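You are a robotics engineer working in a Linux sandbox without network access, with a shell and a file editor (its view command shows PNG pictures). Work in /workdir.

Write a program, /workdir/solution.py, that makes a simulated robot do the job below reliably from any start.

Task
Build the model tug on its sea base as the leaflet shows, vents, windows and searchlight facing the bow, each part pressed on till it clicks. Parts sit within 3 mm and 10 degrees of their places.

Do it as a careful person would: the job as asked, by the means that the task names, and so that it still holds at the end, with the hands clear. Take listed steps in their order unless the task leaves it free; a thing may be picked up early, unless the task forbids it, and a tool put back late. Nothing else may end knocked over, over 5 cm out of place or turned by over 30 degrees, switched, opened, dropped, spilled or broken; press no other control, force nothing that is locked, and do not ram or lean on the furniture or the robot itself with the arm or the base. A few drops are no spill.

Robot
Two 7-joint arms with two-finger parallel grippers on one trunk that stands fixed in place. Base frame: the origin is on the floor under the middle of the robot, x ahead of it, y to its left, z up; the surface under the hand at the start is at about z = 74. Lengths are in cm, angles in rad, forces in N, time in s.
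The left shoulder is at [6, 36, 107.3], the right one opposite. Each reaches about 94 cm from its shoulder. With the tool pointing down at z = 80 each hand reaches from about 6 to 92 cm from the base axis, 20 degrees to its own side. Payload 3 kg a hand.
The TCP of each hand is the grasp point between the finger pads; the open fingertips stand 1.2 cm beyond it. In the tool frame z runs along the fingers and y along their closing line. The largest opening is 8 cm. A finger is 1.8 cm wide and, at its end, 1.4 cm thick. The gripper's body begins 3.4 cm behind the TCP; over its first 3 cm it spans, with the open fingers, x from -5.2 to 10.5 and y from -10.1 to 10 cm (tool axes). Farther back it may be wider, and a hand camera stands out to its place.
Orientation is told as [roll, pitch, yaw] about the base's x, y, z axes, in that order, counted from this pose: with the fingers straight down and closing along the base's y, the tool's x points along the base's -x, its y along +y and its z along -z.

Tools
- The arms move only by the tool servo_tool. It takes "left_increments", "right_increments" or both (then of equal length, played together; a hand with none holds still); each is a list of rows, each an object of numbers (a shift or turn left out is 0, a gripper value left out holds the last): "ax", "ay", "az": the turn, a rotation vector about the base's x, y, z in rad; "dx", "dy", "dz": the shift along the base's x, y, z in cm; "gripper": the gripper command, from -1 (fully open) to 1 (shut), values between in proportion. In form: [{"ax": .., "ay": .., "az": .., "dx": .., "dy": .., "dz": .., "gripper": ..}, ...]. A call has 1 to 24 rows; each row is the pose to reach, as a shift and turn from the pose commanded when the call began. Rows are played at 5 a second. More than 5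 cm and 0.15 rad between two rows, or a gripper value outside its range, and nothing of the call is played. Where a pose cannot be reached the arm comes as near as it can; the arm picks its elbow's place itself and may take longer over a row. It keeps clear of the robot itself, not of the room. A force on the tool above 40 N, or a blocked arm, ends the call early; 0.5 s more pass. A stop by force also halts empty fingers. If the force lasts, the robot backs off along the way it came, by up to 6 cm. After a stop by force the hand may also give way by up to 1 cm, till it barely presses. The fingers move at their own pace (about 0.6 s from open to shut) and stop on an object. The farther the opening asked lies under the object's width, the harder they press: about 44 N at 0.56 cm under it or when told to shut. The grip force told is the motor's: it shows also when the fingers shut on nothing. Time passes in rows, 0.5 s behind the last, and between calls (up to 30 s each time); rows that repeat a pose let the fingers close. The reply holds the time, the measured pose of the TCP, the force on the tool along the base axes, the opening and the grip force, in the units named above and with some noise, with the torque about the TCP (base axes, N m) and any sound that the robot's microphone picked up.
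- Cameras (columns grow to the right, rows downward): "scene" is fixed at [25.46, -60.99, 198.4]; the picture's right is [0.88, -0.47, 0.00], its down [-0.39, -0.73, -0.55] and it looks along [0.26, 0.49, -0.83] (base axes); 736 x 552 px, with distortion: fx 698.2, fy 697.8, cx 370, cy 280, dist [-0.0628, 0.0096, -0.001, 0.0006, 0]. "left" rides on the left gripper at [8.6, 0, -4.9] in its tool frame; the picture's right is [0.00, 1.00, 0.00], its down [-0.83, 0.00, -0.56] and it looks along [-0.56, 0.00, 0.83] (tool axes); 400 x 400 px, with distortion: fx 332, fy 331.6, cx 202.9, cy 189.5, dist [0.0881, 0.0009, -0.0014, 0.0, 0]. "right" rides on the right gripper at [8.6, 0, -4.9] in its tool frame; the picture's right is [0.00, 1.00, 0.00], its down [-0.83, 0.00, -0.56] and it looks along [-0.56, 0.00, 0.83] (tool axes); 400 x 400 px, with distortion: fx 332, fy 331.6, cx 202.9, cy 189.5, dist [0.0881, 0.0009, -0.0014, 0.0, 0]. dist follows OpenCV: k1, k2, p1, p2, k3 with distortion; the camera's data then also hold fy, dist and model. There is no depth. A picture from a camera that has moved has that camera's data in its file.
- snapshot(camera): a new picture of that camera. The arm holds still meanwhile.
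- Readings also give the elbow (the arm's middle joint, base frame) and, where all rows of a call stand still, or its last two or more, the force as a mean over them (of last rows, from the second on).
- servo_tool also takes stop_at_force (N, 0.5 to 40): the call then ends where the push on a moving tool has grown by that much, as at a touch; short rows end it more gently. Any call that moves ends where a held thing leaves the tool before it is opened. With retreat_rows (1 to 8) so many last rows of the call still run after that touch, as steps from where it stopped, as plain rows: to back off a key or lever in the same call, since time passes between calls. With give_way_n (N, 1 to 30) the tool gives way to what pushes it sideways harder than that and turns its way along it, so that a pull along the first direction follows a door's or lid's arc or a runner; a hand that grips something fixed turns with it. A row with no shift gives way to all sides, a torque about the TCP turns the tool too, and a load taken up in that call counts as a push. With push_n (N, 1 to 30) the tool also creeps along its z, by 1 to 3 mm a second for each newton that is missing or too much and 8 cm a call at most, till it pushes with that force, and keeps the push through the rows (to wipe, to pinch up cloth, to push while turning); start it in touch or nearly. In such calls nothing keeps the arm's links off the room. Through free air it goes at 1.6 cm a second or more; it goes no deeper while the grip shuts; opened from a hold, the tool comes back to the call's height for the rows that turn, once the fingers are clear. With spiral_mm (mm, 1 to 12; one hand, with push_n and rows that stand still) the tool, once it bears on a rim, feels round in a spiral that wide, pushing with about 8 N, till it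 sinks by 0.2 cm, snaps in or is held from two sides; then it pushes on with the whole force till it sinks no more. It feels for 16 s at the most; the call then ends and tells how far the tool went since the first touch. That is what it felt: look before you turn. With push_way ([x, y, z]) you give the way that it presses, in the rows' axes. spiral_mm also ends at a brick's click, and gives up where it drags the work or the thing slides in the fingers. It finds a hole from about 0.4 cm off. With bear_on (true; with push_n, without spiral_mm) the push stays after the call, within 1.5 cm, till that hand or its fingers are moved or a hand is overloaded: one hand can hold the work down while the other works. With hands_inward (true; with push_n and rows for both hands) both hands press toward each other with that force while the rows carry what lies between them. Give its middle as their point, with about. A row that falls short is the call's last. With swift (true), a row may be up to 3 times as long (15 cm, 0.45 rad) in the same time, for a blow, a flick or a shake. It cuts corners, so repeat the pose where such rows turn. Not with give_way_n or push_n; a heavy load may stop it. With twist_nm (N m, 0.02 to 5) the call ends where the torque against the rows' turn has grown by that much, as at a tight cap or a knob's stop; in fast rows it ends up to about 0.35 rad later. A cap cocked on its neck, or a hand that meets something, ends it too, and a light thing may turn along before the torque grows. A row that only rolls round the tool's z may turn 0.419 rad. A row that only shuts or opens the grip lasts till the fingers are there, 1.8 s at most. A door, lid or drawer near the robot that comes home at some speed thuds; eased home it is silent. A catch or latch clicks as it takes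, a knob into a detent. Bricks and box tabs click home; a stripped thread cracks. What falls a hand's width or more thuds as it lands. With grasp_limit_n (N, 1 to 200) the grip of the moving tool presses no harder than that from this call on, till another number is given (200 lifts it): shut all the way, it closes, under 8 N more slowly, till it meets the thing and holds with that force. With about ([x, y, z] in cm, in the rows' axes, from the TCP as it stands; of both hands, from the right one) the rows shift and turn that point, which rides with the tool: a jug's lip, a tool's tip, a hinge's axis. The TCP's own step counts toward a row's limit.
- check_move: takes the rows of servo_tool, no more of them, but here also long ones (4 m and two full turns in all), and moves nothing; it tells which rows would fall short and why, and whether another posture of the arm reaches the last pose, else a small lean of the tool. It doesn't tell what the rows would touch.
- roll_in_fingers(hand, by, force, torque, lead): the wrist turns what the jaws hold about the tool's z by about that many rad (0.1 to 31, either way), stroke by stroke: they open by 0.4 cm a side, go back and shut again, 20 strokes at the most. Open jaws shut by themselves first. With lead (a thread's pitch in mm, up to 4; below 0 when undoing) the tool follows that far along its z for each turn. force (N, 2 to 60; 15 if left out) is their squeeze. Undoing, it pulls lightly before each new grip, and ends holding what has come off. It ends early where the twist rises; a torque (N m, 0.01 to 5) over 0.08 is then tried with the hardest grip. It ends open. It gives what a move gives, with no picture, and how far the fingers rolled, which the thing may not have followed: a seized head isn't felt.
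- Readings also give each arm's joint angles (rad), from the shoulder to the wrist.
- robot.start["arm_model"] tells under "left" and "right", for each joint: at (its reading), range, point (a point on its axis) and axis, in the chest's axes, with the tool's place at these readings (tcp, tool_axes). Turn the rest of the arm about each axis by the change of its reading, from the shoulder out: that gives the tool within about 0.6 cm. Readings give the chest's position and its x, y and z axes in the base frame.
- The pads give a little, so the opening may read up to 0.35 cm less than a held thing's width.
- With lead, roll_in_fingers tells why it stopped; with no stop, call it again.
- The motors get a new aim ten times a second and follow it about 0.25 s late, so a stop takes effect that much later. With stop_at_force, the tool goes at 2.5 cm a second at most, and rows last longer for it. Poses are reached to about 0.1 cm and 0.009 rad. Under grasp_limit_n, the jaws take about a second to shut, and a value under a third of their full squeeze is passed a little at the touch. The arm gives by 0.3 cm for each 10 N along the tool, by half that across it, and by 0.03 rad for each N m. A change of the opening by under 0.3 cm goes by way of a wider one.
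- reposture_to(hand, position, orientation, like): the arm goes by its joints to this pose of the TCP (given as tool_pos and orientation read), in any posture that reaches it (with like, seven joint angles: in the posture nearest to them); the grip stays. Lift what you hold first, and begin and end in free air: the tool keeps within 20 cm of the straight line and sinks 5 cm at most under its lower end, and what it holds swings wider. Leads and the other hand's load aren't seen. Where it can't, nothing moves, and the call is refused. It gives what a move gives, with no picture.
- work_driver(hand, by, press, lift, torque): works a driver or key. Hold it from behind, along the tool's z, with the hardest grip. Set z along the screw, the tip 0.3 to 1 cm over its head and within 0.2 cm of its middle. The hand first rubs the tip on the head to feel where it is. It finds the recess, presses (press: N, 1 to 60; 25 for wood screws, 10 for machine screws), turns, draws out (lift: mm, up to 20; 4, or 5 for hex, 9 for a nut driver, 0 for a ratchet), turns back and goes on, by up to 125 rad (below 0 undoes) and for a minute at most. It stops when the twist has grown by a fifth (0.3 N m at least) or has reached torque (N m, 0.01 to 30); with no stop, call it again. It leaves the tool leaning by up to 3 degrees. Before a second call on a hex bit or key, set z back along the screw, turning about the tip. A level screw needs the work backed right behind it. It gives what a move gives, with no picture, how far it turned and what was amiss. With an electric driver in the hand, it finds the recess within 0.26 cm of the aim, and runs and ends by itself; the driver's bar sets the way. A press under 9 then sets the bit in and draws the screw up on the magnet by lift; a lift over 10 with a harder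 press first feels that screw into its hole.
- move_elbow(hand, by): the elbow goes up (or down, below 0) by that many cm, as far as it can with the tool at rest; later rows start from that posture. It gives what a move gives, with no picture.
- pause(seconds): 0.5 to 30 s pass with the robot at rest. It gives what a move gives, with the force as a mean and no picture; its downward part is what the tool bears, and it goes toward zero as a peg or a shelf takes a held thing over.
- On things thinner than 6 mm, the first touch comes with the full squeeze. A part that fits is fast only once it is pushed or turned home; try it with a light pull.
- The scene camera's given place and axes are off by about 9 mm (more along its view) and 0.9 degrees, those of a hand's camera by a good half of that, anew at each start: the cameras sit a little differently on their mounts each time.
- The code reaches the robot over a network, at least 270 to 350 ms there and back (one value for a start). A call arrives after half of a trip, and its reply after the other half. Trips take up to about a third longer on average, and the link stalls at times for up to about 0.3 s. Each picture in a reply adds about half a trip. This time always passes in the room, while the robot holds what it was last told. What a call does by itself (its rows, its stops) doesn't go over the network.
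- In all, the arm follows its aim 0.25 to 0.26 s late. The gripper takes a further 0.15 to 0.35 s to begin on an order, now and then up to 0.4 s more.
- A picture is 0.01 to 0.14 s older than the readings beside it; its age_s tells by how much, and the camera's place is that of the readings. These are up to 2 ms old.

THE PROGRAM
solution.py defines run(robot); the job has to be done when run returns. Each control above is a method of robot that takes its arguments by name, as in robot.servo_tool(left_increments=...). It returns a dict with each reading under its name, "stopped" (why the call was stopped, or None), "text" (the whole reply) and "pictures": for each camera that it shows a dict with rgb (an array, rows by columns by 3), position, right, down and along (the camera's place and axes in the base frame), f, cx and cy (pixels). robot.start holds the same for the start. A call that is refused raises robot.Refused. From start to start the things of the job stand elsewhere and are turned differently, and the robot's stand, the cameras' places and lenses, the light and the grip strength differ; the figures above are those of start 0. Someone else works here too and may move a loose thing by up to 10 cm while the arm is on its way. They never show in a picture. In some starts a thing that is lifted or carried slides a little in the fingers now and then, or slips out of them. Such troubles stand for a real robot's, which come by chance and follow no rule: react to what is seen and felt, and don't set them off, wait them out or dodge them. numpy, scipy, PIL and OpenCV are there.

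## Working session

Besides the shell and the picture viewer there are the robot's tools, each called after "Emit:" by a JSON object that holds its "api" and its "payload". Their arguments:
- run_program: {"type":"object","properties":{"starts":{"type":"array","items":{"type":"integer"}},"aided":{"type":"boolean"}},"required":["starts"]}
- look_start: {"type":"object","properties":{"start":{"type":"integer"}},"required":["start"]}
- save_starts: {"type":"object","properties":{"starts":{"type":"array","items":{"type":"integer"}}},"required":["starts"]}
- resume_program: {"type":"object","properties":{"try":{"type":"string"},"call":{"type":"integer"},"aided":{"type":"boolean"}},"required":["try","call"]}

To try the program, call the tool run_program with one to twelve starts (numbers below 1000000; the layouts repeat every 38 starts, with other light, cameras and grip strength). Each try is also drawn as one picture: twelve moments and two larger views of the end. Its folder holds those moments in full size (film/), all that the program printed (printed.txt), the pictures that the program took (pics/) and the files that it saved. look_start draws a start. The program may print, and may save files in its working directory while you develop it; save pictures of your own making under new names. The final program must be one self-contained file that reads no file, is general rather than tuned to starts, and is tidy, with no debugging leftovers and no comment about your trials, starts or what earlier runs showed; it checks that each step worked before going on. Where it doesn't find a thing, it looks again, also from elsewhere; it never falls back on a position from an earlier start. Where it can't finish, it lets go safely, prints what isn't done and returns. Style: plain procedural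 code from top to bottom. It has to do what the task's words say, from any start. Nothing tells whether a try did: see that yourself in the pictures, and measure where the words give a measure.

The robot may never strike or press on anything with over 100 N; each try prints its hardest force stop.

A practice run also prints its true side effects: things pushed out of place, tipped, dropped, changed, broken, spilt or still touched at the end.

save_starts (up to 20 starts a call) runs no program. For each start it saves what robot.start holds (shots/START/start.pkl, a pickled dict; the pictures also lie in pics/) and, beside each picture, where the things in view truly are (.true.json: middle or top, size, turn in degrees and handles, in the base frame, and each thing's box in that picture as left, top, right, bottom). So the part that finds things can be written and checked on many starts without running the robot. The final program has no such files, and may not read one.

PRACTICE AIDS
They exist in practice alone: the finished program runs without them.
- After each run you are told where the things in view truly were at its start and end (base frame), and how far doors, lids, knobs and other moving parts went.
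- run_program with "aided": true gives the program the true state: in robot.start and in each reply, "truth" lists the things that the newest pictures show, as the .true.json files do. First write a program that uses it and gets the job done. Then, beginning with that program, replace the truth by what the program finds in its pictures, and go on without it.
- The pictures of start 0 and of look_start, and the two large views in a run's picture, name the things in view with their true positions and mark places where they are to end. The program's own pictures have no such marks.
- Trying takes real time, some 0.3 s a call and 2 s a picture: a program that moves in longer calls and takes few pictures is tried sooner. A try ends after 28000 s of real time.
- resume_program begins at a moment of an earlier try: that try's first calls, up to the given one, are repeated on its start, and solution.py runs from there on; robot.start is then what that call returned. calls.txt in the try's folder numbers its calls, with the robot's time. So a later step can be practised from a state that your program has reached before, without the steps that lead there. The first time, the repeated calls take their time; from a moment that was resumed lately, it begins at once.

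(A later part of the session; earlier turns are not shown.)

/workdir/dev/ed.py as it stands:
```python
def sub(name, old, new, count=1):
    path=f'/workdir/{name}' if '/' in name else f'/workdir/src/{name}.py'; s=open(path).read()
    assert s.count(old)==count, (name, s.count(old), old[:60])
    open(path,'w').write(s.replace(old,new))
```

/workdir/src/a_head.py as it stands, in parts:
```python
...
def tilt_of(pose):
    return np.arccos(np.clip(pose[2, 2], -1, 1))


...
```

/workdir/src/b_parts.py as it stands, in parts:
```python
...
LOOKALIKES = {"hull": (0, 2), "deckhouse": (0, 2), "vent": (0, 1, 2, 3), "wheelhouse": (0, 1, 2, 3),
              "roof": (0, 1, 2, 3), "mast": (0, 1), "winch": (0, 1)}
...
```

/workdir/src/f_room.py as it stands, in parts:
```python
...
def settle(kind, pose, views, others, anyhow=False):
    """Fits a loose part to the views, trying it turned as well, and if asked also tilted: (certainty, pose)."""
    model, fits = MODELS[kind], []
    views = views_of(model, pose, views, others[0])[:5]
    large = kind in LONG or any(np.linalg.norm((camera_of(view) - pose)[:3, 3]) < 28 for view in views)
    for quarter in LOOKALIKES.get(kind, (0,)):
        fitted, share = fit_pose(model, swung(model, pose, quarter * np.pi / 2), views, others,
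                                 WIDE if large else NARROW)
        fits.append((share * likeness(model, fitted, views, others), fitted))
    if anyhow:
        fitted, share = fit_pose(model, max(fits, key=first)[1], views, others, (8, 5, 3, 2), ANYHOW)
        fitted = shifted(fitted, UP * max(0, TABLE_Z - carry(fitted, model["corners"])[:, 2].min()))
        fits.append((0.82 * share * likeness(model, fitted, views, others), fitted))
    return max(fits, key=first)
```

```bash
cd /workdir && export OPENBLAS_NUM_THREADS=1; python3 - <<'E'
exec(open('/workdir/dev/ed.py').read())
sub('f_room','''    for quarter in LOOKALIKES.get(kind, (0,)):
''','''    for quarter in LOOKALIKES.get(kind, (0,)) if tilt_of(pose) < 0.45 else (0, 2):
''')
E
python3 -m cProfile -s cumtime dev/t41.py "[155,156,1,47]" v | grep -v "^$" | head -42 | cut -c1-130
```

```text
155 vent look_down_on [62.0, -1.7, 82.2] 94 | 0.29[62.1 -1.8 82.3]t91* 0.29[62. -1.8 82.3]t91* rank 0 43s
156 vent close [62.0, -1.7, 82.2] 94 | 0.44[62. -1.7 82.3]t90* 0.34[61.9 -1.7 82.3]t91* rank 0 20s
1 vent close [60.1, -20.3, 74.7] 91 | 0.69[60.1 -20.4 74.7]t90* 0.69[60.1 -20.4 74.7]t90* rank 0 14s
47 wheelhouse look_round [48.2, -10.0, 75.5] 0 | 0.61[48.2 -10.  75.6]t0* 0.61[48.2 -10.  75.6]t0* rank 0 16s
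4 cases
         5132337 function calls (5117620 primitive calls) in 100.461 seconds
   Ordered by: cumulative time
   ncalls  tottime  percall  cumtime  percall filename:lineno(function)
    387/1    0.011    0.000  100.463  100.463 {built-in method builtins.exec}
        1    0.005    0.005  100.463  100.463 t41.py:1(<module>)
        4    0.065    0.016   92.717   23.179 f_room.py:211(search_fallen)
    34360   16.163    0.000   60.931    0.002 a_head.py:134(cast)
     3357    1.464    0.000   55.519    0.017 e_fit.py:14(render)
      212    0.409    0.002   50.555    0.238 e_fit.py:88(fit_pose)
   237524   46.034    0.000   46.034    0.000 {method 'reduce' of 'numpy.ufunc' objects}
        4    0.000    0.000   43.085   10.771 f_room.py:177(best_fits)
       28    0.010    0.000   43.082    1.539 f_room.py:264(settle)
     2595    1.136    0.000   40.391    0.016 e_fit.py:30(visible_edges)
    71330    0.142    0.000   22.211    0.000 {method 'max' of 'numpy.ndarray' objects}
    71815    0.067    0.000   22.071    0.000 _methods.py:41(_amax)
3125/3049    0.013    0.000   21.157    0.007 {built-in method builtins.sorted}
       20    0.000    0.000   21.131    1.057 f_room.py:179(<genexpr>)
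    72897    0.141    0.000   20.610    0.000 {method 'min' of 'numpy.ndarray' objects}
    73382    0.070    0.000   20.476    0.000 _methods.py:45(_amin)
       30    0.022    0.001   14.120    0.471 f_room.py:151(rough_poses)
       60    1.441    0.024   14.063    0.234 f_room.py:132(colour_scores)
       92    0.139    0.002   12.501    0.136 f_room.py:105(likeness)
       15    0.005    0.000    8.154    0.544 f_room.py:202(weighted)
    26631    3.421    0.000    7.893    0.000 d_see.py:25(project)
      807    0.036    0.000    7.581    0.009 a_head.py:159(in_sight)
     2928    2.868    0.001    7.346    0.003 f_room.py:37(sample)
        4    0.039    0.010    6.451    1.613 <string>:34(case)
       51    1.221    0.024    5.322    0.104 f_room.py:8(read_table)
     5278    0.222    0.000    5.021    0.001 e_fit.py:100(misses)
     2595    1.872    0.001    4.050    0.002 e_fit.py:58(find_edges)
     2484    1.860    0.001    2.973    0.001 f_room.py:98(alike)
       56    0.006    0.000    2.604    0.047 __init__.py:1(<module>)
    71669    1.062    0.000    2.224    0.000 a_head.py:49(inverse)
    90569    1.939    0.000    1.972    0.000 a_head.py:53(carry)
     5655    0.196    0.000    1.711    0.000 d_see.py:37(rays_through)
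    30236    0.068    0.000    1.707    0.000 {method 'sum' of 'numpy.ndarray' objects}
    30236    0.031    0.000    1.639    0.000 _methods.py:49(_sum)
```

```bash
cd /workdir && ls && wc -l src/*.py && cat build.sh && cat src/h_job.py
```

```text
build.sh
dev
pics
runs
shots
solution.py
src
src_019
src_029
src_035
start0
tmp_others.png
view
  162 src/a_head.py
  128 src/b_parts.py
  118 src/c_arm.py
   54 src/d_see.py
  122 src/e_fit.py
  277 src/f_room.py
  304 src/g_plan.py
  599 src/h_job.py
 1764 total
#!/bin/bash
# build.sh [dev [LIMIT [DROPS]]]: joins src/*.py into solution.py; with "dev" the logging tail is added
cd /workdir; cat src/*.py > solution.py
[ "$1" = dev ] && { printf '\n\n_LIMIT = %s\n_DROPS = dict(%s)\n' "${2:-1600}" "$3"; cat dev/tail.py; } >> solution.py
python3 -c "exec(open('solution.py').read())" && wc -l solution.py


# ---------------------------------------------------------------- looking round

LOOK_Z = 103.0
SURVEY = [(42, 10, 0.0), (44, 30, 0.0), (52, 10, 0.9), (70, 8, 0.1), (71, 32, -0.1), (60, 38, -1.2)]
# Views from over the table's sides tell how tall the things there are.
OUTLOOKS = [(48, 53, -0.5), (68, 50, -1.35)]
# Ways to look at a point: their cost, how much farther off the camera is, and how much steeper than usual it looks.
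SLANTS = [(0, 0, -0.1), (0.1, 0, -0.35), (0.2, 7, -0.25), (0.3, 7, -0.4), (0.4, 0, 0.2), (0.6, 3, 0.45)]
# The certainty from which a part counts as seen; much else looks like the pale ones.
SURE = {kind: 0.24 for kind in GRIPS} | {"deckhouse": 0.45, "vent": 0.35, "roof": 0.38}


def look(hand):
    return read_table(take_view(hand))


def park_pose(hand):
    return tool_at((38, 44 * SIDE[hand], 105), -0.9 * SIDE[hand])


def park(hand):
    """Takes a hand out of the way, and its arm back to an easy posture."""
    pose = park_pose(hand)
    if np.linalg.norm(tool_pose(hand)[:3, 3] - pose[:3, 3]) < 2:
        return True
    if not (travel(hand, pose, 8) if "others" in job else move(hand, pose, width=8)):
        return False
    joints = rig["reading"][f"{hand}_joint angles"]
    easy = rig["easy"].setdefault(hand, joints)
    if np.abs(np.subtract(joints, easy)).max() > 0.6:
        try:
            note(rig["robot"].reposture_to(hand=hand, position=pose[:3, 3].tolist(), like=easy,
                                           orientation=[0, 0, -0.9 * SIDE[hand]]))
        except rig["robot"].Refused:
            pass
    return True


def can_look(hand, pose):
    return reach_to_spare(hand, pose) > 0.5 and (
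        "others" not in job or clearances(hand, pose, hand_boxes(8), obstacles()).min() > 1.2)


def look_from(hand, poses):
    """Views from those of the poses that the hand gets to."""
    go = travel if "others" in job else move
    if not park(OTHER[hand]):
        return []
    return [look(hand) for pose in poses if can_look(hand, pose) and go(hand, pose, width=8)]


def look_round(target, distance, hand=None):
    """Views of a point from three sides: from the robot's side, unless the boat hides it from there."""
    hand = hand or ("left" if target[1] > 0 else "right")
    heading, choices, chosen = np.arctan2(*(target - shoulder(hand))[1::-1]), [], []
    for yaw, (cost, farther, pitch) in product(np.arange(-6, 7) * 0.45, SLANTS):
        pose = aimed_at(hand, target, distance + farther, heading + yaw, pitch)
        if can_look(hand, pose):
            choices.append((yaw, cost + 4 * (not can_see(hand, pose, target + 0.3 * UP)), pose))
    for wish in (0, -0.9, 0.9):
        if choices:
            chosen.append(min(choices, key=lambda choice: choice[1] + abs(choice[0] - wish)))
            choices = [choice for choice in choices if abs(choice[0] - chosen[-1][0]) > 0.2]
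    return look_from(hand, [pose for _, _, pose in sorted(chosen, key=first)])


def look_down_on(target, distance, pitches):
    """Views of a point from all round, three from each hand."""
    return [view for hand in HANDS[::-1] for view in look_from(hand, [
        aimed_at(hand, target, distance, wrist_window(hand, target)[0] + SIDE[hand] * yaw, pitch)
        for yaw, pitch in zip((-1.9, 0, 1.9), pitches)])]


def survey(aside=0, viewpoints=SURVEY):
    """Views of the whole table from both hands; aside varies the viewpoints."""
    return [view for hand in HANDS for view in look_from(hand, [
        tool_at((x - 3 * aside, SIDE[hand] * (y + 3 * aside), LOOK_Z), SIDE[hand] * (yaw - 0.3 * aside))
        for x, y, yaw in viewpoints])]


def calibrate(views):
    """Finds the sea base, and on it how each camera truly sits on its hand. Adds its views to the others."""
    guess = guess_base(views)
    if guess is None:
        return None
    views += look_down_on(guess[:3, 3] + 2 * UP, 28, (0.15, 0, 0.15))
    guess, fits = guess_base(views), []
    for yaw in (0, np.pi):
        rig["trim"] = {hand: np.eye(4) for hand in HANDS}
        fit = fit_pose(MODELS["base"], guess @ upright(0, 0, 0, yaw), views, (), (30, 20, 12, 6, 3, 2), trimmed=HANDS)
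        fits.append((*fit, rig["trim"]))
    pose, share, rig["trim"] = max(fits, key=second)
    return pose if share > 0.68 else None


def calibrate_closely(views):
    """Refines the base's pose and the cameras' mounts with close views of the sea from opposite sides."""
    target = carry(job["base"], (7, -1.5, 2.4))
    for hand in HANDS:
        middle, _ = wrist_window(hand, target)
        views = views + look_from(hand, [aimed_at(hand, target, 15, middle + yaw) for yaw in (-1.6, 0, 1.6)])
    job["base"] = fit_pose(MODELS["base"], job["base"], views, scene_without()[1:], (6, 3, 2, 2), trimmed=HANDS)[0]


def map_table():
    """Looks over the table till it knows the base, the leaflet's stand and all else that stands there."""
    views = [read_table(view_of(hand, rig["start"]["pictures"][hand])) for hand in HANDS]
    for attempt in range(3):
        views += survey(attempt)
        job["base"] = calibrate(views)
        job["leaflet"] = None if job["base"] is None else find_leaflet(views, [(job["boat"], job["base"])])
        if job["leaflet"] is not None:
            break
        views = []
    else:
        return False
    for part in sorted(job["loose"], key=lambda part: -MODELS[part["kind"]]["radius"]):
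        spot(part, views, search(part["kind"], views, scene_without(part)))
    job["others"] = other_things(views + survey(0, OUTLOOKS), scene_without())
    taken, seen = carve(views, at_height(GRID, TABLE_Z + 0.6))
    job["foreign"] = cv2.dilate((taken & ~covered(scene_without(), GRID, 2.5)).astype(np.uint8), np.ones((5, 5))) > 0
    bare = (~taken | covered(scene_without()[2:], GRID, 3)) & (seen > 1) & (np.abs(GRID - (67, 0)) < (22, 47)).all(2)
    job["bare"] = cv2.erode(bare.astype(np.uint8), np.ones((15, 15))) > 0
    calibrate_closely(views)
    return True


def spot(part, views, found):
    """Takes the best of what a search found in some views for the part, if it is sure enough, and tells so."""
    kind = part["kind"]
    if found and found[0][0] > SURE[kind]:
        part.update(pose=found[0][1], socket=False,
                    views=views_of(MODELS[kind], found[0][1], views, (job["boat"], job["base"]))[:4])
    return part["pose"] is not None


def sweeps(part):
    """Sets of views in which to seek a part: of where it last was, of the boat and of the whole table."""
    last, middle = part["last"], job["base"][:3, 3] + 3 * UP
    on_boat = last is not None and covered(scene_without()[:1], last[None, :2], 2)[0]
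    if on_boat:
        yield look_down_on(middle, 31, (0.25, 0.25, 0.25))
    if last is not None:
        yield look_round(np.r_[last[:2], TABLE_Z], 36)
    yield survey(1)
    yield look_down_on(middle, 34, (0.4, 0.1, 0.4) if on_boat else (0.25, 0.25, 0.25))
    yield survey(-1)


def seek(part):
    """Looks for a part, however it may lie, and makes sure of it from close by. Tells whether it was found."""
    def around(place, found, within):
        return [entry for entry in found if (np.linalg.norm(carry(entry[1], model["middle"]) - place) < 6) == within]

    kind, model, others = part["kind"], MODELS[part["kind"]], scene_without(part)
    fallen = None if part["last"] is None else ~job["foreign"]
    for views in sweeps(part):
        found = [entry for entry in search(kind, views, others, fallen) if entry[0] > 0.4 * SURE[kind]]
        for _ in range(3):
            if not found:
                break
            place = carry(found[0][1], model["middle"])
            close = look_round(place, 19 + 1.2 * model["radius"])
            if spot(part, close, around(place, search(kind, close, others, fallen), True)):
                if fallen is None:
                    job["others"] = job["others"][~covered([(model, part["pose"])], job["others"][:, :2], 2.5)]
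                    job["foreign"] &= ~covered([(model, part["pose"])], GRID, 3.5)
                return True
            found = around(place, found, False)
    return False


def recheck(part, view):
    """Refits a loose part to a close view, and tells whether it is still about where it was."""
    kind, others, level = part["kind"], scene_without(part), tilt_of(part["pose"]) < 0.01
    if not can_see(view["hand"], view["tool"], carry(part["pose"], MODELS[kind]["middle"]) + 0.5 * UP):
        return True
    pose, share = fit_pose(MODELS[kind], part["pose"], [view], others, WIDE)
    moved = np.linalg.norm((pose - part["pose"])[:3, 3])
    if share < (0.45 if level else 0.3) or (kind == "hull" and moved > 0.8):
        part.update(last=part["pose"][:3, 3], pose=None)
        return False
    part["views"] = [view] + part["views"] * int(moved < 0.4)
    pose = settle(kind, pose, part["views"], others)[1]
    if kind in ROUND and level:
        pose = upright(*pose[:3, 3], yaw_of(part["pose"]))
    change, part["pose"] = inverse(part["pose"]) @ pose, pose
    return np.linalg.norm(change[:3, 3]) < 0.8 and np.linalg.norm(turn_vector(change)) < 0.2


def fit_boat(pose, views, others=(), reaches=(9, 4, 2, 2)):
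    return fit_pose(job["boat"], pose, views, [*scene_without()[1:], *others], reaches, (1, 1, 1e-4, 1e-5, 1e-5, 0.1))


def refit_boat(views, others=()):
    """Refits the boat to some views, and tells whether they show it about where it was."""
    pose, share = fit_boat(job["base"], views, others)
    shown = share > (0.3 if np.linalg.norm((pose - job["base"])[:3, 3]) < 0.25 else 0.5)
    if shown:
        job["base"] = pose
    return shown


def find_boat(hand):
    """Looks for the boat round where it last was, and tells whether it is there."""
    for distance in (40, 46):
        views = look_round(job["base"][:3, 3], distance, hand)
        guess = guess_base(views, 12)
        starts = [job["base"]] + ([] if guess is None else [guess @ upright(0, 0, 0, yaw) for yaw in (0, np.pi)])
        pose, share = max((fit_boat(start, views, (), (30, 20, 12, 6, 3, 2)) for start in starts), key=second)
        if share > 0.55:
            job["base"] = pose
            return True
    return False


# ---------------------------------------------------------------- handling a part

# How far a part may have moved as the fingers shut on it, and since: across them, along their closing line and up.
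SHUTTING = (0.15, 0.15, 0.02, 0.003, 0.003, 0.02)
SLIDING = (0.02, 0.05, 0.4, 0.005, 0.02, 0.01)


def holds(hand, part):
    return abs(opening(hand) - part["width"]) < 0.5 and opening(hand) > 0.1


def refit_held(part, view, doubt):
    """Refits how a part lies in the fingers, if the view shows it well enough."""
    kind, fits = part["kind"], []
    # In the hand's shade the grey roof may look brighter or darker than what lies behind it.
    view = dict(view, either_way=kind == "roof")
    for slide in (0, 0.35, 0.7) if doubt is SLIDING else (0,):
        pose, share = fit_pose(MODELS[kind], shifted(view["tool"] @ part["held"], -slide * UP), [view],
                               scene_without(part), (12, 6, 3, 2), (*doubt[:5], 1e-4 if kind in ROUND else doubt[5]),
                               turn(UP * yaw_of(view["tool"])))
        fits.append((share - 0.1 * slide, pose))
    share, pose = max(fits, key=first)
    if share > 0.42:
        part["held"] = inverse(view["tool"]) @ pose


def back_off(hand, width):
    """Opens the fingers and draws them back along themselves."""
    set_opening(hand, min(width, 8))
    move(hand, shifted(tool_pose(hand), -3.5 * tool_pose(hand)[:3, 2]), pace=0.3)


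def grasp(part, plan):
    """Shuts the fingers on a part by a planned grip, after a last close look. Tells whether they have it."""
    hand, grip, wide, tool = plan["hand"], plan["grip"], plan["width"] + GAP, part["pose"] @ plan["grip"]
    top = cloud(MODELS[part["kind"]], part["pose"])[:, 2].max() - tool[2, 3]
    job["hand"] = hand
    if park(OTHER[hand]) and travel(hand, tool @ pose_of((0, 0, (top + 3.5) / tool[2, 2])), wide):
        if recheck(part, look(hand)):
            tool = part["pose"] @ grip
            if (move(hand, tool @ pose_of((0, 0, -0.8)), stop_at_force=6)
                    and move(hand, tool, pace=0.07, stop_at_force=6)):
                set_opening(hand, 0, grasp_limit_n=200)
                if holds(hand, plan):
                    return True
            back_off(hand, wide)
        elif part["pose"] is not None:
            return False
    part["failed"].append((hand, tool))
    park(hand)
    return False


def pick_up(part, plan):
    """Takes a part and lifts it. Tells whether it is in the hand."""
    hand, origin = plan["hand"], part["pose"]
    if not grasp(part, plan):
        return False
    held = pose_of((inverse(tool_pose(hand)) @ part["pose"])[:3, 3], plan["grip"][:3, :3].T)
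    part.update(held=held, width=opening(hand), origin=origin, pose=None)
    if stands(origin):
        refit_held(part, look(hand), SHUTTING)
    move(hand, shifted(tool_pose(hand), 3 * UP), pace=0.4)
    return holds(hand, part)


def drag(part):
    """Draws a part with the fingertips to where it can be taken. Tells whether it could try."""
    plan = plan_drag(part, obstacles(part))
    if plan is None:
        return False
    hand, tool, way = plan
    job["hand"] = hand
    if not (park(OTHER[hand]) and travel(hand, shifted(tool, 3 * UP), 0)):
        return False
    move(hand, shifted(tool, 0.3 * UP), pace=0.08, stop_at_force=2)
    push_down(hand, 2)
    rows = rows_from(np.eye(4), [pose_of(share * way) for share in np.linspace(0.05, 1, 20)])
    servo(hand, rows, push_n=2, push_way=[0, 0, -1], stop_at_force=6)
    part.update(pose=None, last=tool_pose(hand)[:3, 3], failed=[])
    move(hand, shifted(tool_pose(hand), 4 * UP), pace=0.3)
    return True


def socket_yaw(part, view, pose):
    """How the square socket in a round part's underside is turned in the part's frame, or None."""
    square = np.moveaxis(np.mgrid[-2:2:0.025, -2:2:0.025], 0, -1)
    tones, _ = sample(view, "tones", carry(pose, at_height(square, 0)))
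    hue = (np.log(SOLIDS[part["kind"]][0][1]) @ TONES)[1:]
    coloured = (tones[..., 1:] @ hue / (hue @ hue) > 0.5).astype(np.uint8)
    outlines = cv2.findContours(coloured, cv2.RETR_EXTERNAL, cv2.CHAIN_APPROX_NONE)[0]
    if not outlines:
        return None
    face = cv2.fillConvexPoly(np.zeros_like(coloured), cv2.convexHull(max(outlines, key=cv2.contourArea)), 1)
    face = cv2.erode(face, cv2.getStructuringElement(cv2.MORPH_ELLIPSE, (17, 17))) > 0
    if not face.any():
        return None
    dark = face & (tones[..., 0] < np.mean(np.percentile(tones[face, 0], (10, 70))))
    count, patches, stats, _ = cv2.connectedComponentsWithStats(dark.astype(np.uint8))
    if count < 2:
        return None
    hole = square[patches == 1 + stats[1:, cv2.CC_STAT_AREA].argmax()] @ (1, 1j)
    hole -= hole.mean()
    corners = np.sum(hole ** 4) / np.sum(np.abs(hole) ** 4)
    return np.angle(-corners) / 4 if abs(corners) > 0.25 and 0.4 < len(hole) * 0.025 ** 2 < 1.4 else None


def read_socket(hand, part):
    """Shows a round part's underside to the other hand, beside the boat, to learn how its socket is turned."""
    side, other, boat = SIDE[hand], OTHER[hand], cKDTree(cloud(job["boat"], job["base"])[:, :2])
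    x, y = max(product((60, 57, 63), (12 * side, 20 * side, 28 * side)), key=lambda at: min(boat.query(at)[0], 9))
    ready, shown = tool_at((x, y, 102), 0), tool_at((x, y, 102), 0, (-side * np.pi / 2, 0, 0))
    if travel(hand, ready) and move(hand, shown) and holds(hand, part):
        face = shown @ part["held"]
        for distance, pitch in ((16, -0.97), (18, -0.8), (15, -1.05)):
            viewpoint = aimed_at(other, face[:3, 3], distance, np.arctan2(face[1, 2], face[0, 2]), pitch)
            move(other, shifted(viewpoint, (0, -8 * side, 0)), viewpoint, width=8)
            yaw = socket_yaw(part, look(other), tool_pose(hand) @ part["held"])
            if yaw is not None:
                part.update(held=part["held"] @ upright(0, 0, 0, yaw), socket=True)
                break
        move(other, shifted(viewpoint, (0, -12 * side, 0)), park_pose(other))
    if tool_pose(hand)[2, 3] > 100 and tool_pose(hand)[2, 2] > -0.5:
        move(hand, ready)
    return part["socket"]


def push_down(hand, force):
    """Pushes straight down, giving way to the sides, till something clicks or the tool sinks no more."""
    clicks = rig["heard"].count("snap")
    for _ in range(5):
        height = tool_pose(hand)[2, 3]
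        servo(hand, [{}] * 10, push_n=force, push_way=[0, 0, -1], give_way_n=1)
        if rig["heard"].count("snap") > clicks or tool_pose(hand)[2, 3] > height - 0.08:
            break


def let_go(hand, part):
    part.update(held=None, last=tool_pose(hand)[:3, 3])
    back_off(hand, part["width"] + RELEASE_GAP)


def put_down(hand, part):
    """Lets a held part go on a free place of the table, as upright as the grip allows, or else where it was taken."""
    _, release, fall, stance = best_release(part["kind"], part["held"], part["width"])
    spot_there = plan_rest(hand, part, release, stance)
    choices = [] if spot_there is None else [(spot_there @ release, spot_there @ stance)]
    for tool, pose in choices + [(part["origin"] @ inverse(part["held"]), part["origin"])]:
        if holds(hand, part) and travel(hand, shifted(tool, HOVER * UP)):
            held = part["held"]
            if stands(part["origin"]):
                refit_held(part, look(hand), SLIDING)
            slid = max(0, (tool @ (held - part["held"]))[2, 3])
            move(hand, shifted(tool, UP * (max(0, slid - fall) + 0.3 * (fall < 0.1))), pace=0.1, stop_at_force=3)
            if fall < 0.1:
                push_down(hand, 2)
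            let_go(hand, part)
            if stands(part["origin"]) and tilt_of(pose) < 0.02:
                part.update(pose=upright(*pose[:3, 3], yaw_of(pose)), views=[])
            return
    move(hand, shifted(tool_pose(hand), UP * (TABLE_Z - tool_pose(hand)[2, 3]) * holds(hand, part)), stop_at_force=2)
    let_go(hand, part)


# ---------------------------------------------------------------- pressing parts on

SHIFTS = [(0, 0), (0.15, 0), (-0.15, 0), (0, 0.15), (0, -0.15)]
FARTHER_SHIFTS = [(0.3, 0), (-0.3, 0), (0.2, 0.2), (-0.2, -0.2), (0.2, -0.2), (-0.2, 0.2)]
TWISTS = [0.07, -0.07, 0.14, -0.14]


def open_joints():
    """How many of the parts on the boat have not been heard to click, or have popped loose since."""
    return len(job["built"]) - rig["heard"].count("snap") + rig["heard"].count("pop")


def offsets_to_try(kind, depths):
    """Shifts and twists with which to feel for a peg. The twists are tried where the part came down deepest."""
    yield from ((shift, 0) for shift in SHIFTS)
    yield from ((min(depths, key=depths.get), twist) for twist in TWISTS if kind not in LONG)
    yield from ((shift, 0) for shift in FARTHER_SHIFTS)


def line_up(hand, part):
    """Looks at a held part and the boat under it, and tells whether the boat is still about where it was."""
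    view = look(hand)
    refit_held(part, view, SLIDING)
    load = [(MODELS[part["kind"]], view["tool"] @ part["held"])]
    if part["kind"] not in LONG and refit_boat([view], load):
        return True
    load.append((make_model([(block(*box.T.ravel()), UNKNOWN) for box in hand_boxes(opening(hand))]), view["tool"]))
    pose, share = fit_boat(job["base"], [look(OTHER[hand])], load)
    return share > 0.4 and np.linalg.norm((pose - job["base"])[:3, 3]) < 1


def press_on(hand, part, place):
    """Lines a held part up over its place on the boat and pushes it onto its peg. Tells whether it went on."""
    def over(height, shift=(0, 0), twist=0.0):
        tool = shifted(job["base"] @ place @ upright(0, 0, 0, twist), height * UP) @ inverse(part["held"])
        return shifted(tool, turn(UP * yaw_of(tool)) @ (*shift, 0))

    def height():
        return tool_pose(hand)[2, 3] - over(0)[2, 3]

    def goes_on(shift, twist):
        if kind == "roof":
            # Clicked home while held, the roof would jerk the wheelhouse loose: fingertips press it on later.
            move(hand, over(0.28, shift, twist), pace=0.01, give_way_n=1, stop_at_force=3)
            return height() < 0.43
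        clicks = rig["heard"].count("snap")
        push_down(hand, force)
        if kind in LONG and height() > 0.3:
            servo(hand, [{}] * 6, push_n=force + 4, push_way=[0, 0, -1], spiral_mm=3)
        elif rig["heard"].count("snap") == clicks and height() < clear - 0.55:
            push_down(hand, 1.5 * force)
        return height() < (0.25 if rig["heard"].count("snap") == clicks else clear - 0.35)

    kind, depths = part["kind"], {}
    force, clear = PUSH.get(kind, LIGHT_PUSH), PEG_HEIGHTS[kind] + 0.3
    for found_anew in (False, True):
        if not (park(OTHER[hand]) and travel(hand, over(HOVER))):
            return False
        if line_up(hand, part) or found_anew:
            break
        if not find_boat(OTHER[hand]):
            return False
    for shift, twist in offsets_to_try(kind, depths):
        if not (holds(hand, part) and move(hand, over(clear, shift, twist), pace=0.15, stop_at_force=4)):
            break
        if goes_on(shift, twist):
            return True
        depths[shift] = min(height(), depths.get(shift, np.inf))
        move(hand, shifted(tool_pose(hand), (clear - height()) * UP), pace=0.15)
    move(hand, shifted(tool_pose(hand), 1.5 * UP), pace=0.3)
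    return False


def seat_part(hand, part):
    """Seats a held part and lets it go, unless there is too little room for the hand. Tells whether it is on."""
    for _ in range(2):
        if part["kind"] in ROUND and not (part["socket"] or read_socket(hand, part)):
            break
        cost, place = best_seat(hand, part["held"], part["kind"], part["width"], obstacles(part))
        if cost > job["tightest"] + 1 or not holds(hand, part):
            break
        if press_on(hand, part, place):
            let_go(hand, part)
            set_built([*job["built"], (part["kind"], place)])
            job["loose"] = [other for other in job["loose"] if other is not part]
            return True
        part["socket"] = False
    return False


def fit_part(kind):
    """Brings a loose part of a kind to its seat, with as many new tries as it needs. Tells whether it is on."""
    part = min((part for part in job["loose"] if part["kind"] == kind),
               key=lambda part: (part["pose"] is None, part["last"] is None))
    for job["tightest"] in (4, 6, 8, 10):
        by_detour = REGRIP + next_grips(dict(part, socket=True), np.eye(4), obstacles(part))[0][0]
        if by_detour < HOPELESS:
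            break
    for _ in range(24):
        if part["baffled"] > 2 or (part["pose"] is None and not seek(part)):
            return False
        standing = stands(part["pose"])
        plan = best_grip(part, part["pose"], grips_for(kind, part["pose"]), obstacles(part), standing * by_detour)
        if (plan is None or plan["cost"] > (9 if kind in LONG and standing else 20) or len(part["failed"]) > 2) \
                and drag(part):
            continue
        if plan is None:
            job["foreign"] |= covered([(MODELS[kind], part["pose"])], GRID, 2)
            part.update(pose=None, baffled=part["baffled"] + 1)
            continue
        hand = plan["hand"]
        if kind in LONG and standing:
            yaw = coordinates(hand, job["base"] @ upright(*job["seat"], 0) @ plan["grip"])[3]
            views = look_from(hand, [aimed_at(hand, carry(job["base"], job["seat"]), 20, yaw)])
            if not (refit_boat(views) or find_boat(hand)):
                return False
        if pick_up(part, plan) and standing:
            if seat_part(hand, part):
                return True
            job["tightest"] += holds(hand, part)
        if part["held"] is not None and holds(hand, part):
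            put_down(hand, part)
        elif part["held"] is not None:
            let_go(hand, part)
    return False


def touch(kind, place, factor):
    """Presses on a part of the boat with the fingertips. Gives how much too high it stands (0 if not reached)."""
    pinching = kind == "wheelhouse" and any(other == "roof" for other, _ in job["built"])
    plan = plan_touch(kind, place, PINCH if pinching else TOUCHES[kind])
    if plan is None:
        return 0
    hand, tool, width = plan
    job["hand"], over = hand, shifted(tool, (3.6 if pinching else 2.2) * UP)
    if not (park(OTHER[hand]) and travel(hand, over, width)):
        return 0
    arrived = move(hand, tool if pinching else shifted(tool, 0.45 * UP), pace=0.08, stop_at_force=2)
    if pinching and arrived:
        servo(hand, rows_from(np.eye(4), [np.eye(4)] * 8, 0), grasp_limit_n=15, give_way_n=1)
    push_down(hand, factor * PUSH.get(kind, LIGHT_PUSH))
    height = tool_pose(hand)[2, 3] - tool[2, 3]
    if pinching:
        set_opening(hand, width)
    move(hand, shifted(tool_pose(hand), (over[2, 3] + 0.3 - tool_pose(hand)[2, 3]) * UP), pace=0.3)
    return 0 if pinching else height


def set_built(built):
    job["built"] = built
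    job["boat"] = make_model(SOLIDS["base"] + [(carry(place, points), colour) for kind, place in built
                                               for points, colour in SOLIDS[kind]])


def loose_part(kind, last=None):
    return dict(kind=kind, pose=None, last=last, held=None, socket=False, failed=[], baffled=0)


def close_joints(allowed):
    """Presses on the boat's parts till no more joints are open than allowed: first on the newest and on those that
    carry others. A part that turns out not to sit on its peg counts as loose again."""
    entries = job["built"][::-1]
    likely = [k for k, (kind, _) in enumerate(entries) if k == 0 or kind in CARRIERS]
    for group in (likely, [k for k in range(len(entries)) if k not in likely]):
        for factor, k in product((1, 1.5), group):
            kind, place = entries[k]
            if open_joints() <= allowed:
                return
            if abs(touch(kind, place, factor)) > 0.4 and open_joints() > allowed and (k == 0 or kind not in CARRIERS):
                set_built([entry for entry in job["built"] if entry is not entries[k]])
                job["loose"].append(loose_part(kind, (job["base"] @ place)[:3, 3]))
                return


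# ---------------------------------------------------------------- the job

def steps_left():
    return [step for step in STEPS if not any(np.allclose(place[:3, 3], step[2]) for _, place in job["built"])]


def build():
    """Fits the parts in the leaflet's order, and sees to it that each joint has clicked."""
    for _ in range(2 * len(STEPS)):
        _, kind, job["seat"] = steps_left()[0]
        still_open = max(0, open_joints())
        if not fit_part(kind):
            return
        close_joints(still_open)
        if not steps_left():
            close_joints(0)
        if not steps_left():
            return


def run(robot):
    rig.update(robot=robot, start=robot.start, reading={}, pose={}, heard=[], table={}, easy={},
               trim={hand: np.eye(4) for hand in HANDS})
    note(robot.start)
    rig["mount"] = {hand: inverse(tool_pose(hand)) @ camera_frame(robot.start["pictures"][hand]) for hand in HANDS}
    job.clear()
    job.update(hand=None, loose=[loose_part(kind) for _, kind, _ in STEPS])
    set_built([])
    if not map_table():
        print("Not done: the sea base or the leaflet was not found.")
        return
    try:
        build()
    except robot.Refused as refusal:
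        print("The robot refused a move:", refusal)
        if load_of(job["hand"]):
            put_down(job["hand"], load_of(job["hand"]))
    for hand in HANDS:
        park(hand)
    if steps_left():
        print("Not done:", ", ".join(name for name, _, _ in steps_left()))
    elif open_joints() > 0:
        print("Not done: a joint has not clicked.")
```

```bash
cd /workdir && cat src/f_room.py
```

```text
# ---------------------------------------------------------------- what stands on the table

TONES = np.float32([[1 / 3, 1, 0], [1 / 3, -1, 1], [1 / 3, 0, -1]])


def read_table(view):
    """Adds a view's tones (brightness and two hues, all as logs against the table's) and its bare table."""
    logs = np.log(cv2.GaussianBlur(view["rgb"].astype(np.float32), (0, 0), 0.8) + 6)
    tones = logs @ TONES
    soft = cv2.GaussianBlur(logs, (0, 0), 1.0)
    smooth = np.hypot(cv2.Sobel(soft, -1, 1, 0), cv2.Sobel(soft, -1, 0, 1)).max(2) / 8 < 0.028
    rows, columns = smooth.shape
    pixels = np.mgrid[0:rows:4, 0:columns:4][::-1].reshape(2, -1).T
    own = render(fingers_in(view), camera_of(view)[:3, 3], rays_through(view, pixels))[0] < np.inf
    view["hidden"] = cv2.resize(cv2.dilate(own.reshape(rows // 4, -1).astype(np.uint8), np.ones((5, 5))),
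                                (columns, rows)) > 0
    grey = smooth & ~view["hidden"] & (np.abs(tones[..., 1:] + 0.08).max(2) < 0.2)
    spots = on_plane(view, pixels, TABLE_Z)
    usual = grey[::4, ::4].ravel() & (np.abs(spots[:, :2] - (62, 0)) < (26, 34)).all(1)
    if usual.sum() > 150:
        rig["table"][view["hand"]] = np.median(tones[::4, ::4].reshape(-1, 3)[usual], axis=0)
    view["tones"] = tones = tones - rig["table"].get(view["hand"], np.median(tones[grey], axis=0))
    like = grey & (np.abs(tones[..., 1:]).max(2) < 0.09) & (np.abs(tones[..., 0] - 0.1) < 0.9)
    _, patches, stats, _ = cv2.connectedComponentsWithStats(cv2.erode(like.astype(np.uint8), np.ones((3, 3))))
    large = stats[:, cv2.CC_STAT_AREA] > (8 * view["lens"][0, 0] / (camera_of(view)[2, 3] - TABLE_Z)) ** 2
    view["bare"] = large[patches] & (patches > 0)
    return view


CELL = 0.3
TABLE_FRONT = 40  # nearer than this the robot's own shade and body get into the pictures
GRID = np.moveaxis(np.mgrid[34:104:CELL, -58:58:CELL], 0, -1)


def sample(view, key, points):
    """A view's map at the pixels of some points, and which of them the view shows."""
    pixels = project(view, points)
    shown = inside(view, pixels, 1)
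    columns, rows = np.moveaxis(np.where(shown[..., None], pixels + 0.5, 0).astype(int), -1, 0)
    return view[key][rows, columns], shown & ~view["hidden"][rows, columns]


def at_height(places, z):
    return np.concatenate([places, np.full((*places.shape[:-1], 1), z)], -1)


def guess_base(views, closing=1.5):
    """The sea base's rough pose, bow either way, from where the views see blue at the sea's height.
    Gaps in the blue are closed up to the given width."""
    blue, seen = np.zeros((2, *GRID.shape[:2]))
    for view in views:
        tones, shown = sample(view, "tones", at_height(GRID, TABLE_Z + 2.4))
        blue, seen = blue + (shown & (tones[..., 1] < -0.1)), seen + shown
    sea = cv2.blur((blue > 0.5 * np.maximum(seen, 2)).astype(np.float32), (5, 5)) > 0.5
    sea = cv2.morphologyEx(sea.astype(np.uint8), cv2.MORPH_CLOSE, np.ones((int(closing / CELL),) * 2))
    count, patches, stats, _ = cv2.connectedComponentsWithStats(sea)
    if count < 2 or stats[1:, cv2.CC_STAT_AREA].max() * CELL ** 2 < 200:
        return None
    places = GRID[patches == 1 + stats[1:, cv2.CC_STAT_AREA].argmax()]
    way = np.linalg.eigh(np.cov(places.T))[1][:, 1]
    return upright(*places.mean(0), TABLE_Z, np.arctan2(way[1], way[0]))


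def carve(views, points):
    """Which points no view looks through to the bare table, and how many views show each."""
    free, seen = np.zeros(points.shape[:-1], bool), np.zeros(points.shape[:-1], int)
    for view in views:
        bare, shown = sample(view, "bare", points)
        free, seen = free | (bare & shown), seen + shown
    return ~free & (seen > 0), seen


def covered(scene, places, margin):
    """Which places on the table lie under the things of a scene."""
    under = np.zeros(places.shape[:-1], bool)
    for model, pose in scene:
        sides = ConvexHull(carry(pose, model["corners"])[:, :2]).equations
        near = np.linalg.norm(places - carry(pose, model["middle"])[:2], axis=-1) < model["radius"] + margin
        under[near] |= (places[near] @ sides[:, :2].T + sides[:, 2]).max(1) < margin
    return under


def skin_of(model, count):
    """Points spread over a model's outside, and the faces that they lie on."""
    chance, points, faces = np.random.default_rng(0), [], []
    for way in unit(block(-1, 1, -1, 1, -0.8, 0.8)):
        origin = model["middle"] + 5 * model["radius"] * way
        rays = unit(chance.uniform(model["low"], model["high"], (count, 3)) - origin)
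        depth, face = cast(model, np.eye(4), origin, rays)
        points.extend(origin + rays[face >= 0] * depth[face >= 0, None])
        faces.extend(face[face >= 0])
    chosen = chance.permutation(len(points))[:count]
    return np.array(points)[chosen], np.array(faces)[chosen]


def alike(tones, colours):
    """How well tones in a picture match expected colours, from 0 to 1."""
    expected = np.log(colours + 0.02) @ TONES
    spread = np.maximum((0.42, 0.17, 0.2), np.abs(expected) * (0, 0.4, 0.3))
    return np.exp(-0.5 * (((tones - expected) / spread) ** 2).sum(-1))


def likeness(model, pose, views, others):
    """How well the views show a thing in its colours at a pose, with bare table round it; from 0 to 1."""
    inner, outer = [0.0], [0.5]
    for view in views:
        outline = project(view, carry(pose, model["corners"]))
        low, high = outline.min(0) - 8, outline.max(0) + 8
        pixels = np.mgrid[low[0]:high[0]:44j, low[1]:high[1]:44j].reshape(2, -1).T.round().astype(int)
        pixels = pixels[inside(view, pixels)]
        pixels = pixels[~view["hidden"][pixels[:, 1], pixels[:, 0]]]
        if len(pixels):
            origin, rays = camera_of(view)[:3, 3], rays_through(view, pixels)
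            (depth, colours), behind = render([(model, pose)], origin, rays), render(others, origin, rays)[0]
            tones = view["tones"][pixels[:, 1], pixels[:, 0]]
            match = alike(tones, colours)
            inner.extend(match[depth < behind])
            outer.extend(np.abs(tones[np.isinf(depth) & np.isinf(behind), 1:]).max(1) < 0.1)
    return np.mean(inner) * (0.5 + 0.5 * np.mean(outer))


def views_of(model, pose, views, boat):
    """The views that show a thing past the boat, the nearest first."""
    middle = carry(pose, model["middle"])
    showing = [view for view in views
               if sample(view, "bare", middle)[1] and in_sight(*boat, camera_of(view)[:3, 3], middle + 0.5 * UP)[0]]
    return sorted(showing, key=lambda view: np.linalg.norm(camera_of(view)[:3, 3] - middle))


def colour_scores(model, stance, yaws, places, views, boat):
    """How well the views show the model's colours, for each yaw and each place. Pixels may come with weights."""
    points, faces = skin_of(model, 110)
    normals = model["planes"][faces, :3] @ stance[:3, :3].T
    points, colours = carry(stance, points), lit(model["colours"][faces], normals[:, 2])
    scores, counts = np.zeros((2, len(yaws), len(places)))
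    for view in views:
        eye = camera_of(view)[:3, 3]
        shown = np.flatnonzero(sample(view, "bare", places)[1] & in_sight(*boat, eye, places + UP))
        for i, yaw in enumerate(yaws if len(shown) else ()):
            facing = unit(eye - places[shown]) @ turn(UP * yaw) @ normals.T > 0.25
            kept = facing.any(0)
            tones, seen = sample(view, "tones", places[shown, None] + points[kept] @ turn(UP * yaw).T)
            seen &= facing[:, kept]
            scores[i, shown] += (alike(tones[..., :3], colours[kept]) * tones[..., 3:].prod(-1) * seen).sum(1)
            counts[i, shown] += seen.sum(1)
    return scores / (counts + 25)


def rough_poses(model, stance, places, weights, views, boat, count, apart):
    """Up to so many (score, pose) in a stance, at the places where the model's colours show best. Two of them differ
    by a distance or a turn, as apart gives them."""
    corners, found = carry(stance, model["corners"]), []
    yaws = np.arange(0, 2 * np.pi, min(1.6 / np.ptp(corners[corners[:, 2] < 4, :2], axis=0).max(), 0.8))
    kept = np.argsort(-colour_scores(model, stance, yaws[::4], places, views, boat).max(0) * weights)[:120]
    places = places[kept]
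    scores = colour_scores(model, stance, yaws, places, views, boat) * weights[kept]
    while len(found) < count and scores.max(initial=0) > 0.08:
        i, k = np.unravel_index(scores.argmax(), scores.shape)
        found.append((scores[i, k], upright(*places[k], yaws[i]) @ stance))
        scores[np.outer(np.abs(wrap(yaws - yaws[i])) < apart[1],
                        np.linalg.norm(places - places[k], axis=1) < apart[0])] = 0
    return found


def swung(model, pose, yaw, shift=(0, 0)):
    """A thing's pose once it is turned about its middle and shifted along the table."""
    middle = carry(pose, model["middle"])
    return upright(*middle + (*shift, 0), yaw) @ shifted(pose, -middle)


# A poor fit is tried again from these turns and shifts.
JOLTS = [(0.4, (0.4, 0.4)), (0.4, (-0.4, -0.4)), (-0.4, (0.4, -0.4)), (-0.4, (-0.4, 0.4))]


def best_fits(kind, poses, views, others, anyhow=False):
    """Fits a part from some rough poses: (certainty, pose), the best first."""
    found = sorted((settle(kind, pose, views, others, anyhow) for pose in poses), key=first)
    for certainty, pose in found[-2:]:
        if 0.08 < certainty < 0.35:
            found += [settle(kind, swung(MODELS[kind], pose, *jolt), views, others, anyhow) for jolt in JOLTS]
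    return sorted(found, key=first, reverse=True)


def search_standing(kind, views, others):
    """Where the views show a part that stands by itself on the table. The first of the other things is the boat."""
    model = MODELS[kind]
    taken = carve(views, at_height(GRID, TABLE_Z + 0.6))[0] & ~covered(others, GRID, 0.8)
    size = np.ptp(model["corners"][model["corners"][:, 2] < 4], axis=0)
    radius = int((np.hypot(*size[:2]) / 2 + 1.8) / CELL)
    ring = cv2.circle(np.zeros((2 * radius + 1, 2 * radius + 1)), (radius, radius), radius, 1)
    alone = 1 - cv2.filter2D(taken.astype(float), -1, ring / ring.sum())
    depth = cv2.distanceTransform(taken.astype(np.uint8), cv2.DIST_L2, 3) * CELL
    likely = (depth > 0.3 * min(*size[:2], model["high"][2])) & (alone > 0.55)
    if size[:2].min() > 3:
        likely[::2], likely[:, ::2] = False, False
    found = rough_poses(model, np.eye(4), at_height(GRID[likely], TABLE_Z), alone[likely], views, others[0], 4, (2, 4))
    return best_fits(kind, [pose for _, pose in found], views, others)


def weighted(view, scene):
    """A view in which each pixel's tones come with a weight: the less like the known scene, the more it counts."""
    rows, columns = view["bare"].shape
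    pixels = np.mgrid[0:rows:2, 0:columns:2][::-1].reshape(2, -1).T
    colours = render(scene, camera_of(view)[:3, 3], rays_through(view, pixels + 0.5))[1]
    known = alike(cv2.resize(view["tones"], None, fx=0.5, fy=0.5), colours.reshape(rows // 2, -1, 3))
    return dict(view, tones=np.dstack([view["tones"], cv2.resize(1 - 0.75 * known, (columns, rows))]))


def search_fallen(kind, views, others, region, foreign, hints):
    """Where in a region of the grid the views show a part, however it lies on the table or the boat. Among foreign
    things it is sought only standing. The hinted poses are tried too."""
    model, boat, found = MODELS[kind], others[0], []
    places, foreign, eye = at_height(GRID[region], TABLE_Z), foreign[region], boat[1][:3, 3] + 1e4 * UP
    places[:, 2] = np.maximum(TABLE_Z, eye[2] - cast(*boat, eye, unit(places - eye))[0])
    shades = np.vstack([lit(np.unique(model["colours"], axis=0), np.array(upward)) for upward in (0, 0.6, 1)])
    marked, presence, count = [weighted(view, others) for view in views], 0, 0
    for view in marked:
        tones, shown = sample(view, "tones", places + 0.6 * UP)
        eye = camera_of(view)[:3, 3]
        shown &= in_sight(*boat, eye, places + 0.6 * UP) & (np.linalg.norm(places - eye, axis=1) < 55)
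        presence, count = presence + shown * tones[:, 3] * alike(tones[:, None, :3], shades).max(1), count + shown
    presence *= (count > 1) * (1 - 0.3 * foreign) / (count + 0.5)
    likely = np.argsort(-presence)[:int(400 * model["radius"])][::1 + int(model["radius"] / 3)]
    for stance in stances_of(kind):
        kept = likely[(presence[likely] > 0.1) & ~(foreign[likely] & (tilt_of(stance) > 0))]
        found += rough_poses(model, stance, places[kept], np.ones(len(kept)), marked, boat, 8, (1.0, 0.7))
    for k, (score, pose) in enumerate(sorted(found, key=first, reverse=True)[:30]):
        pose, share = fit_pose(model, pose, views_of(model, pose, views, boat)[:3], others, (10, 5, 2))
        found[k] = (score * share, pose)
    return best_fits(kind, [pose for _, pose in sorted(found[:30], key=first)[-4:]] + hints, views, others, True)


def find_leaflet(views, others):
    """The pose of the leaflet's stand: a wide block at the back, with bare table before and beside it."""
    taken, seen = carve(views, at_height(GRID, TABLE_Z + 0.6))
    ahead, aside = np.mgrid[-40:41, -84:85] * CELL
    block_part = (ahead > -0.8) & (np.abs(aside) < 22.8)
    border = (ahead > -3) & ~block_part
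    evidence = np.where((seen > 0) & ~covered(others, GRID, 0.8), 2.0 * taken - 1, 0)
    scores = cv2.filter2D(evidence, -1, block_part / block_part.sum() - border / border.sum(),
                          borderType=cv2.BORDER_CONSTANT)
    if scores.max() < 1:
        return None
    x, y = GRID.reshape(-1, 2)[scores.argmax()]
    views = [view for view in views if sample(view, "bare", np.array([x, y, TABLE_Z + 4]))[1]]
    # Things that stand close before it look like a part of its block, so its front may lie farther back.
    fits = [fit_pose(MODELS["leaflet"], upright(x + back, y, TABLE_Z, 0), views, others, (6, 3, 2))
            for back in np.arange(-0.5, 10, 0.8)]
    return max(fits, key=second)[0]


def other_things(views, known):
    """Points that fill whatever else may stand on the table."""
    taken = carve(views, at_height(GRID, TABLE_Z + 0.6))[0] & (GRID[..., 0] > TABLE_FRONT)
    taken = cv2.morphologyEx(taken.astype(np.uint8), cv2.MORPH_OPEN, np.ones((3, 3))) > 0
    places = GRID[::3, ::3][taken[::3, ::3] & ~covered(known, GRID[::3, ::3], 2.5)]
    columns = np.stack([at_height(places, TABLE_Z + z) for z in np.arange(2.5, 21, 1.2)])
    filled, seen = carve(views, columns)
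    return columns[np.logical_and.accumulate(filled | (seen == 0))]


def settle(kind, pose, views, others, anyhow=False):
    """Fits a loose part to the views, trying it turned as well, and if asked also tilted: (certainty, pose)."""
    model, fits = MODELS[kind], []
    views = views_of(model, pose, views, others[0])[:5]
    large = kind in LONG or any(np.linalg.norm((camera_of(view) - pose)[:3, 3]) < 28 for view in views)
    for quarter in LOOKALIKES.get(kind, (0,)) if tilt_of(pose) < 0.45 else (0, 2):
        fitted, share = fit_pose(model, swung(model, pose, quarter * np.pi / 2), views, others,
                                 WIDE if large else NARROW)
        fits.append((share * likeness(model, fitted, views, others), fitted))
    if anyhow:
        fitted, share = fit_pose(model, max(fits, key=first)[1], views, others, (8, 5, 3, 2), ANYHOW)
        fitted = shifted(fitted, UP * max(0, TABLE_Z - carry(fitted, model["corners"])[:, 2].min()))
        fits.append((0.82 * share * likeness(model, fitted, views, others), fitted))
    return max(fits, key=first)
```

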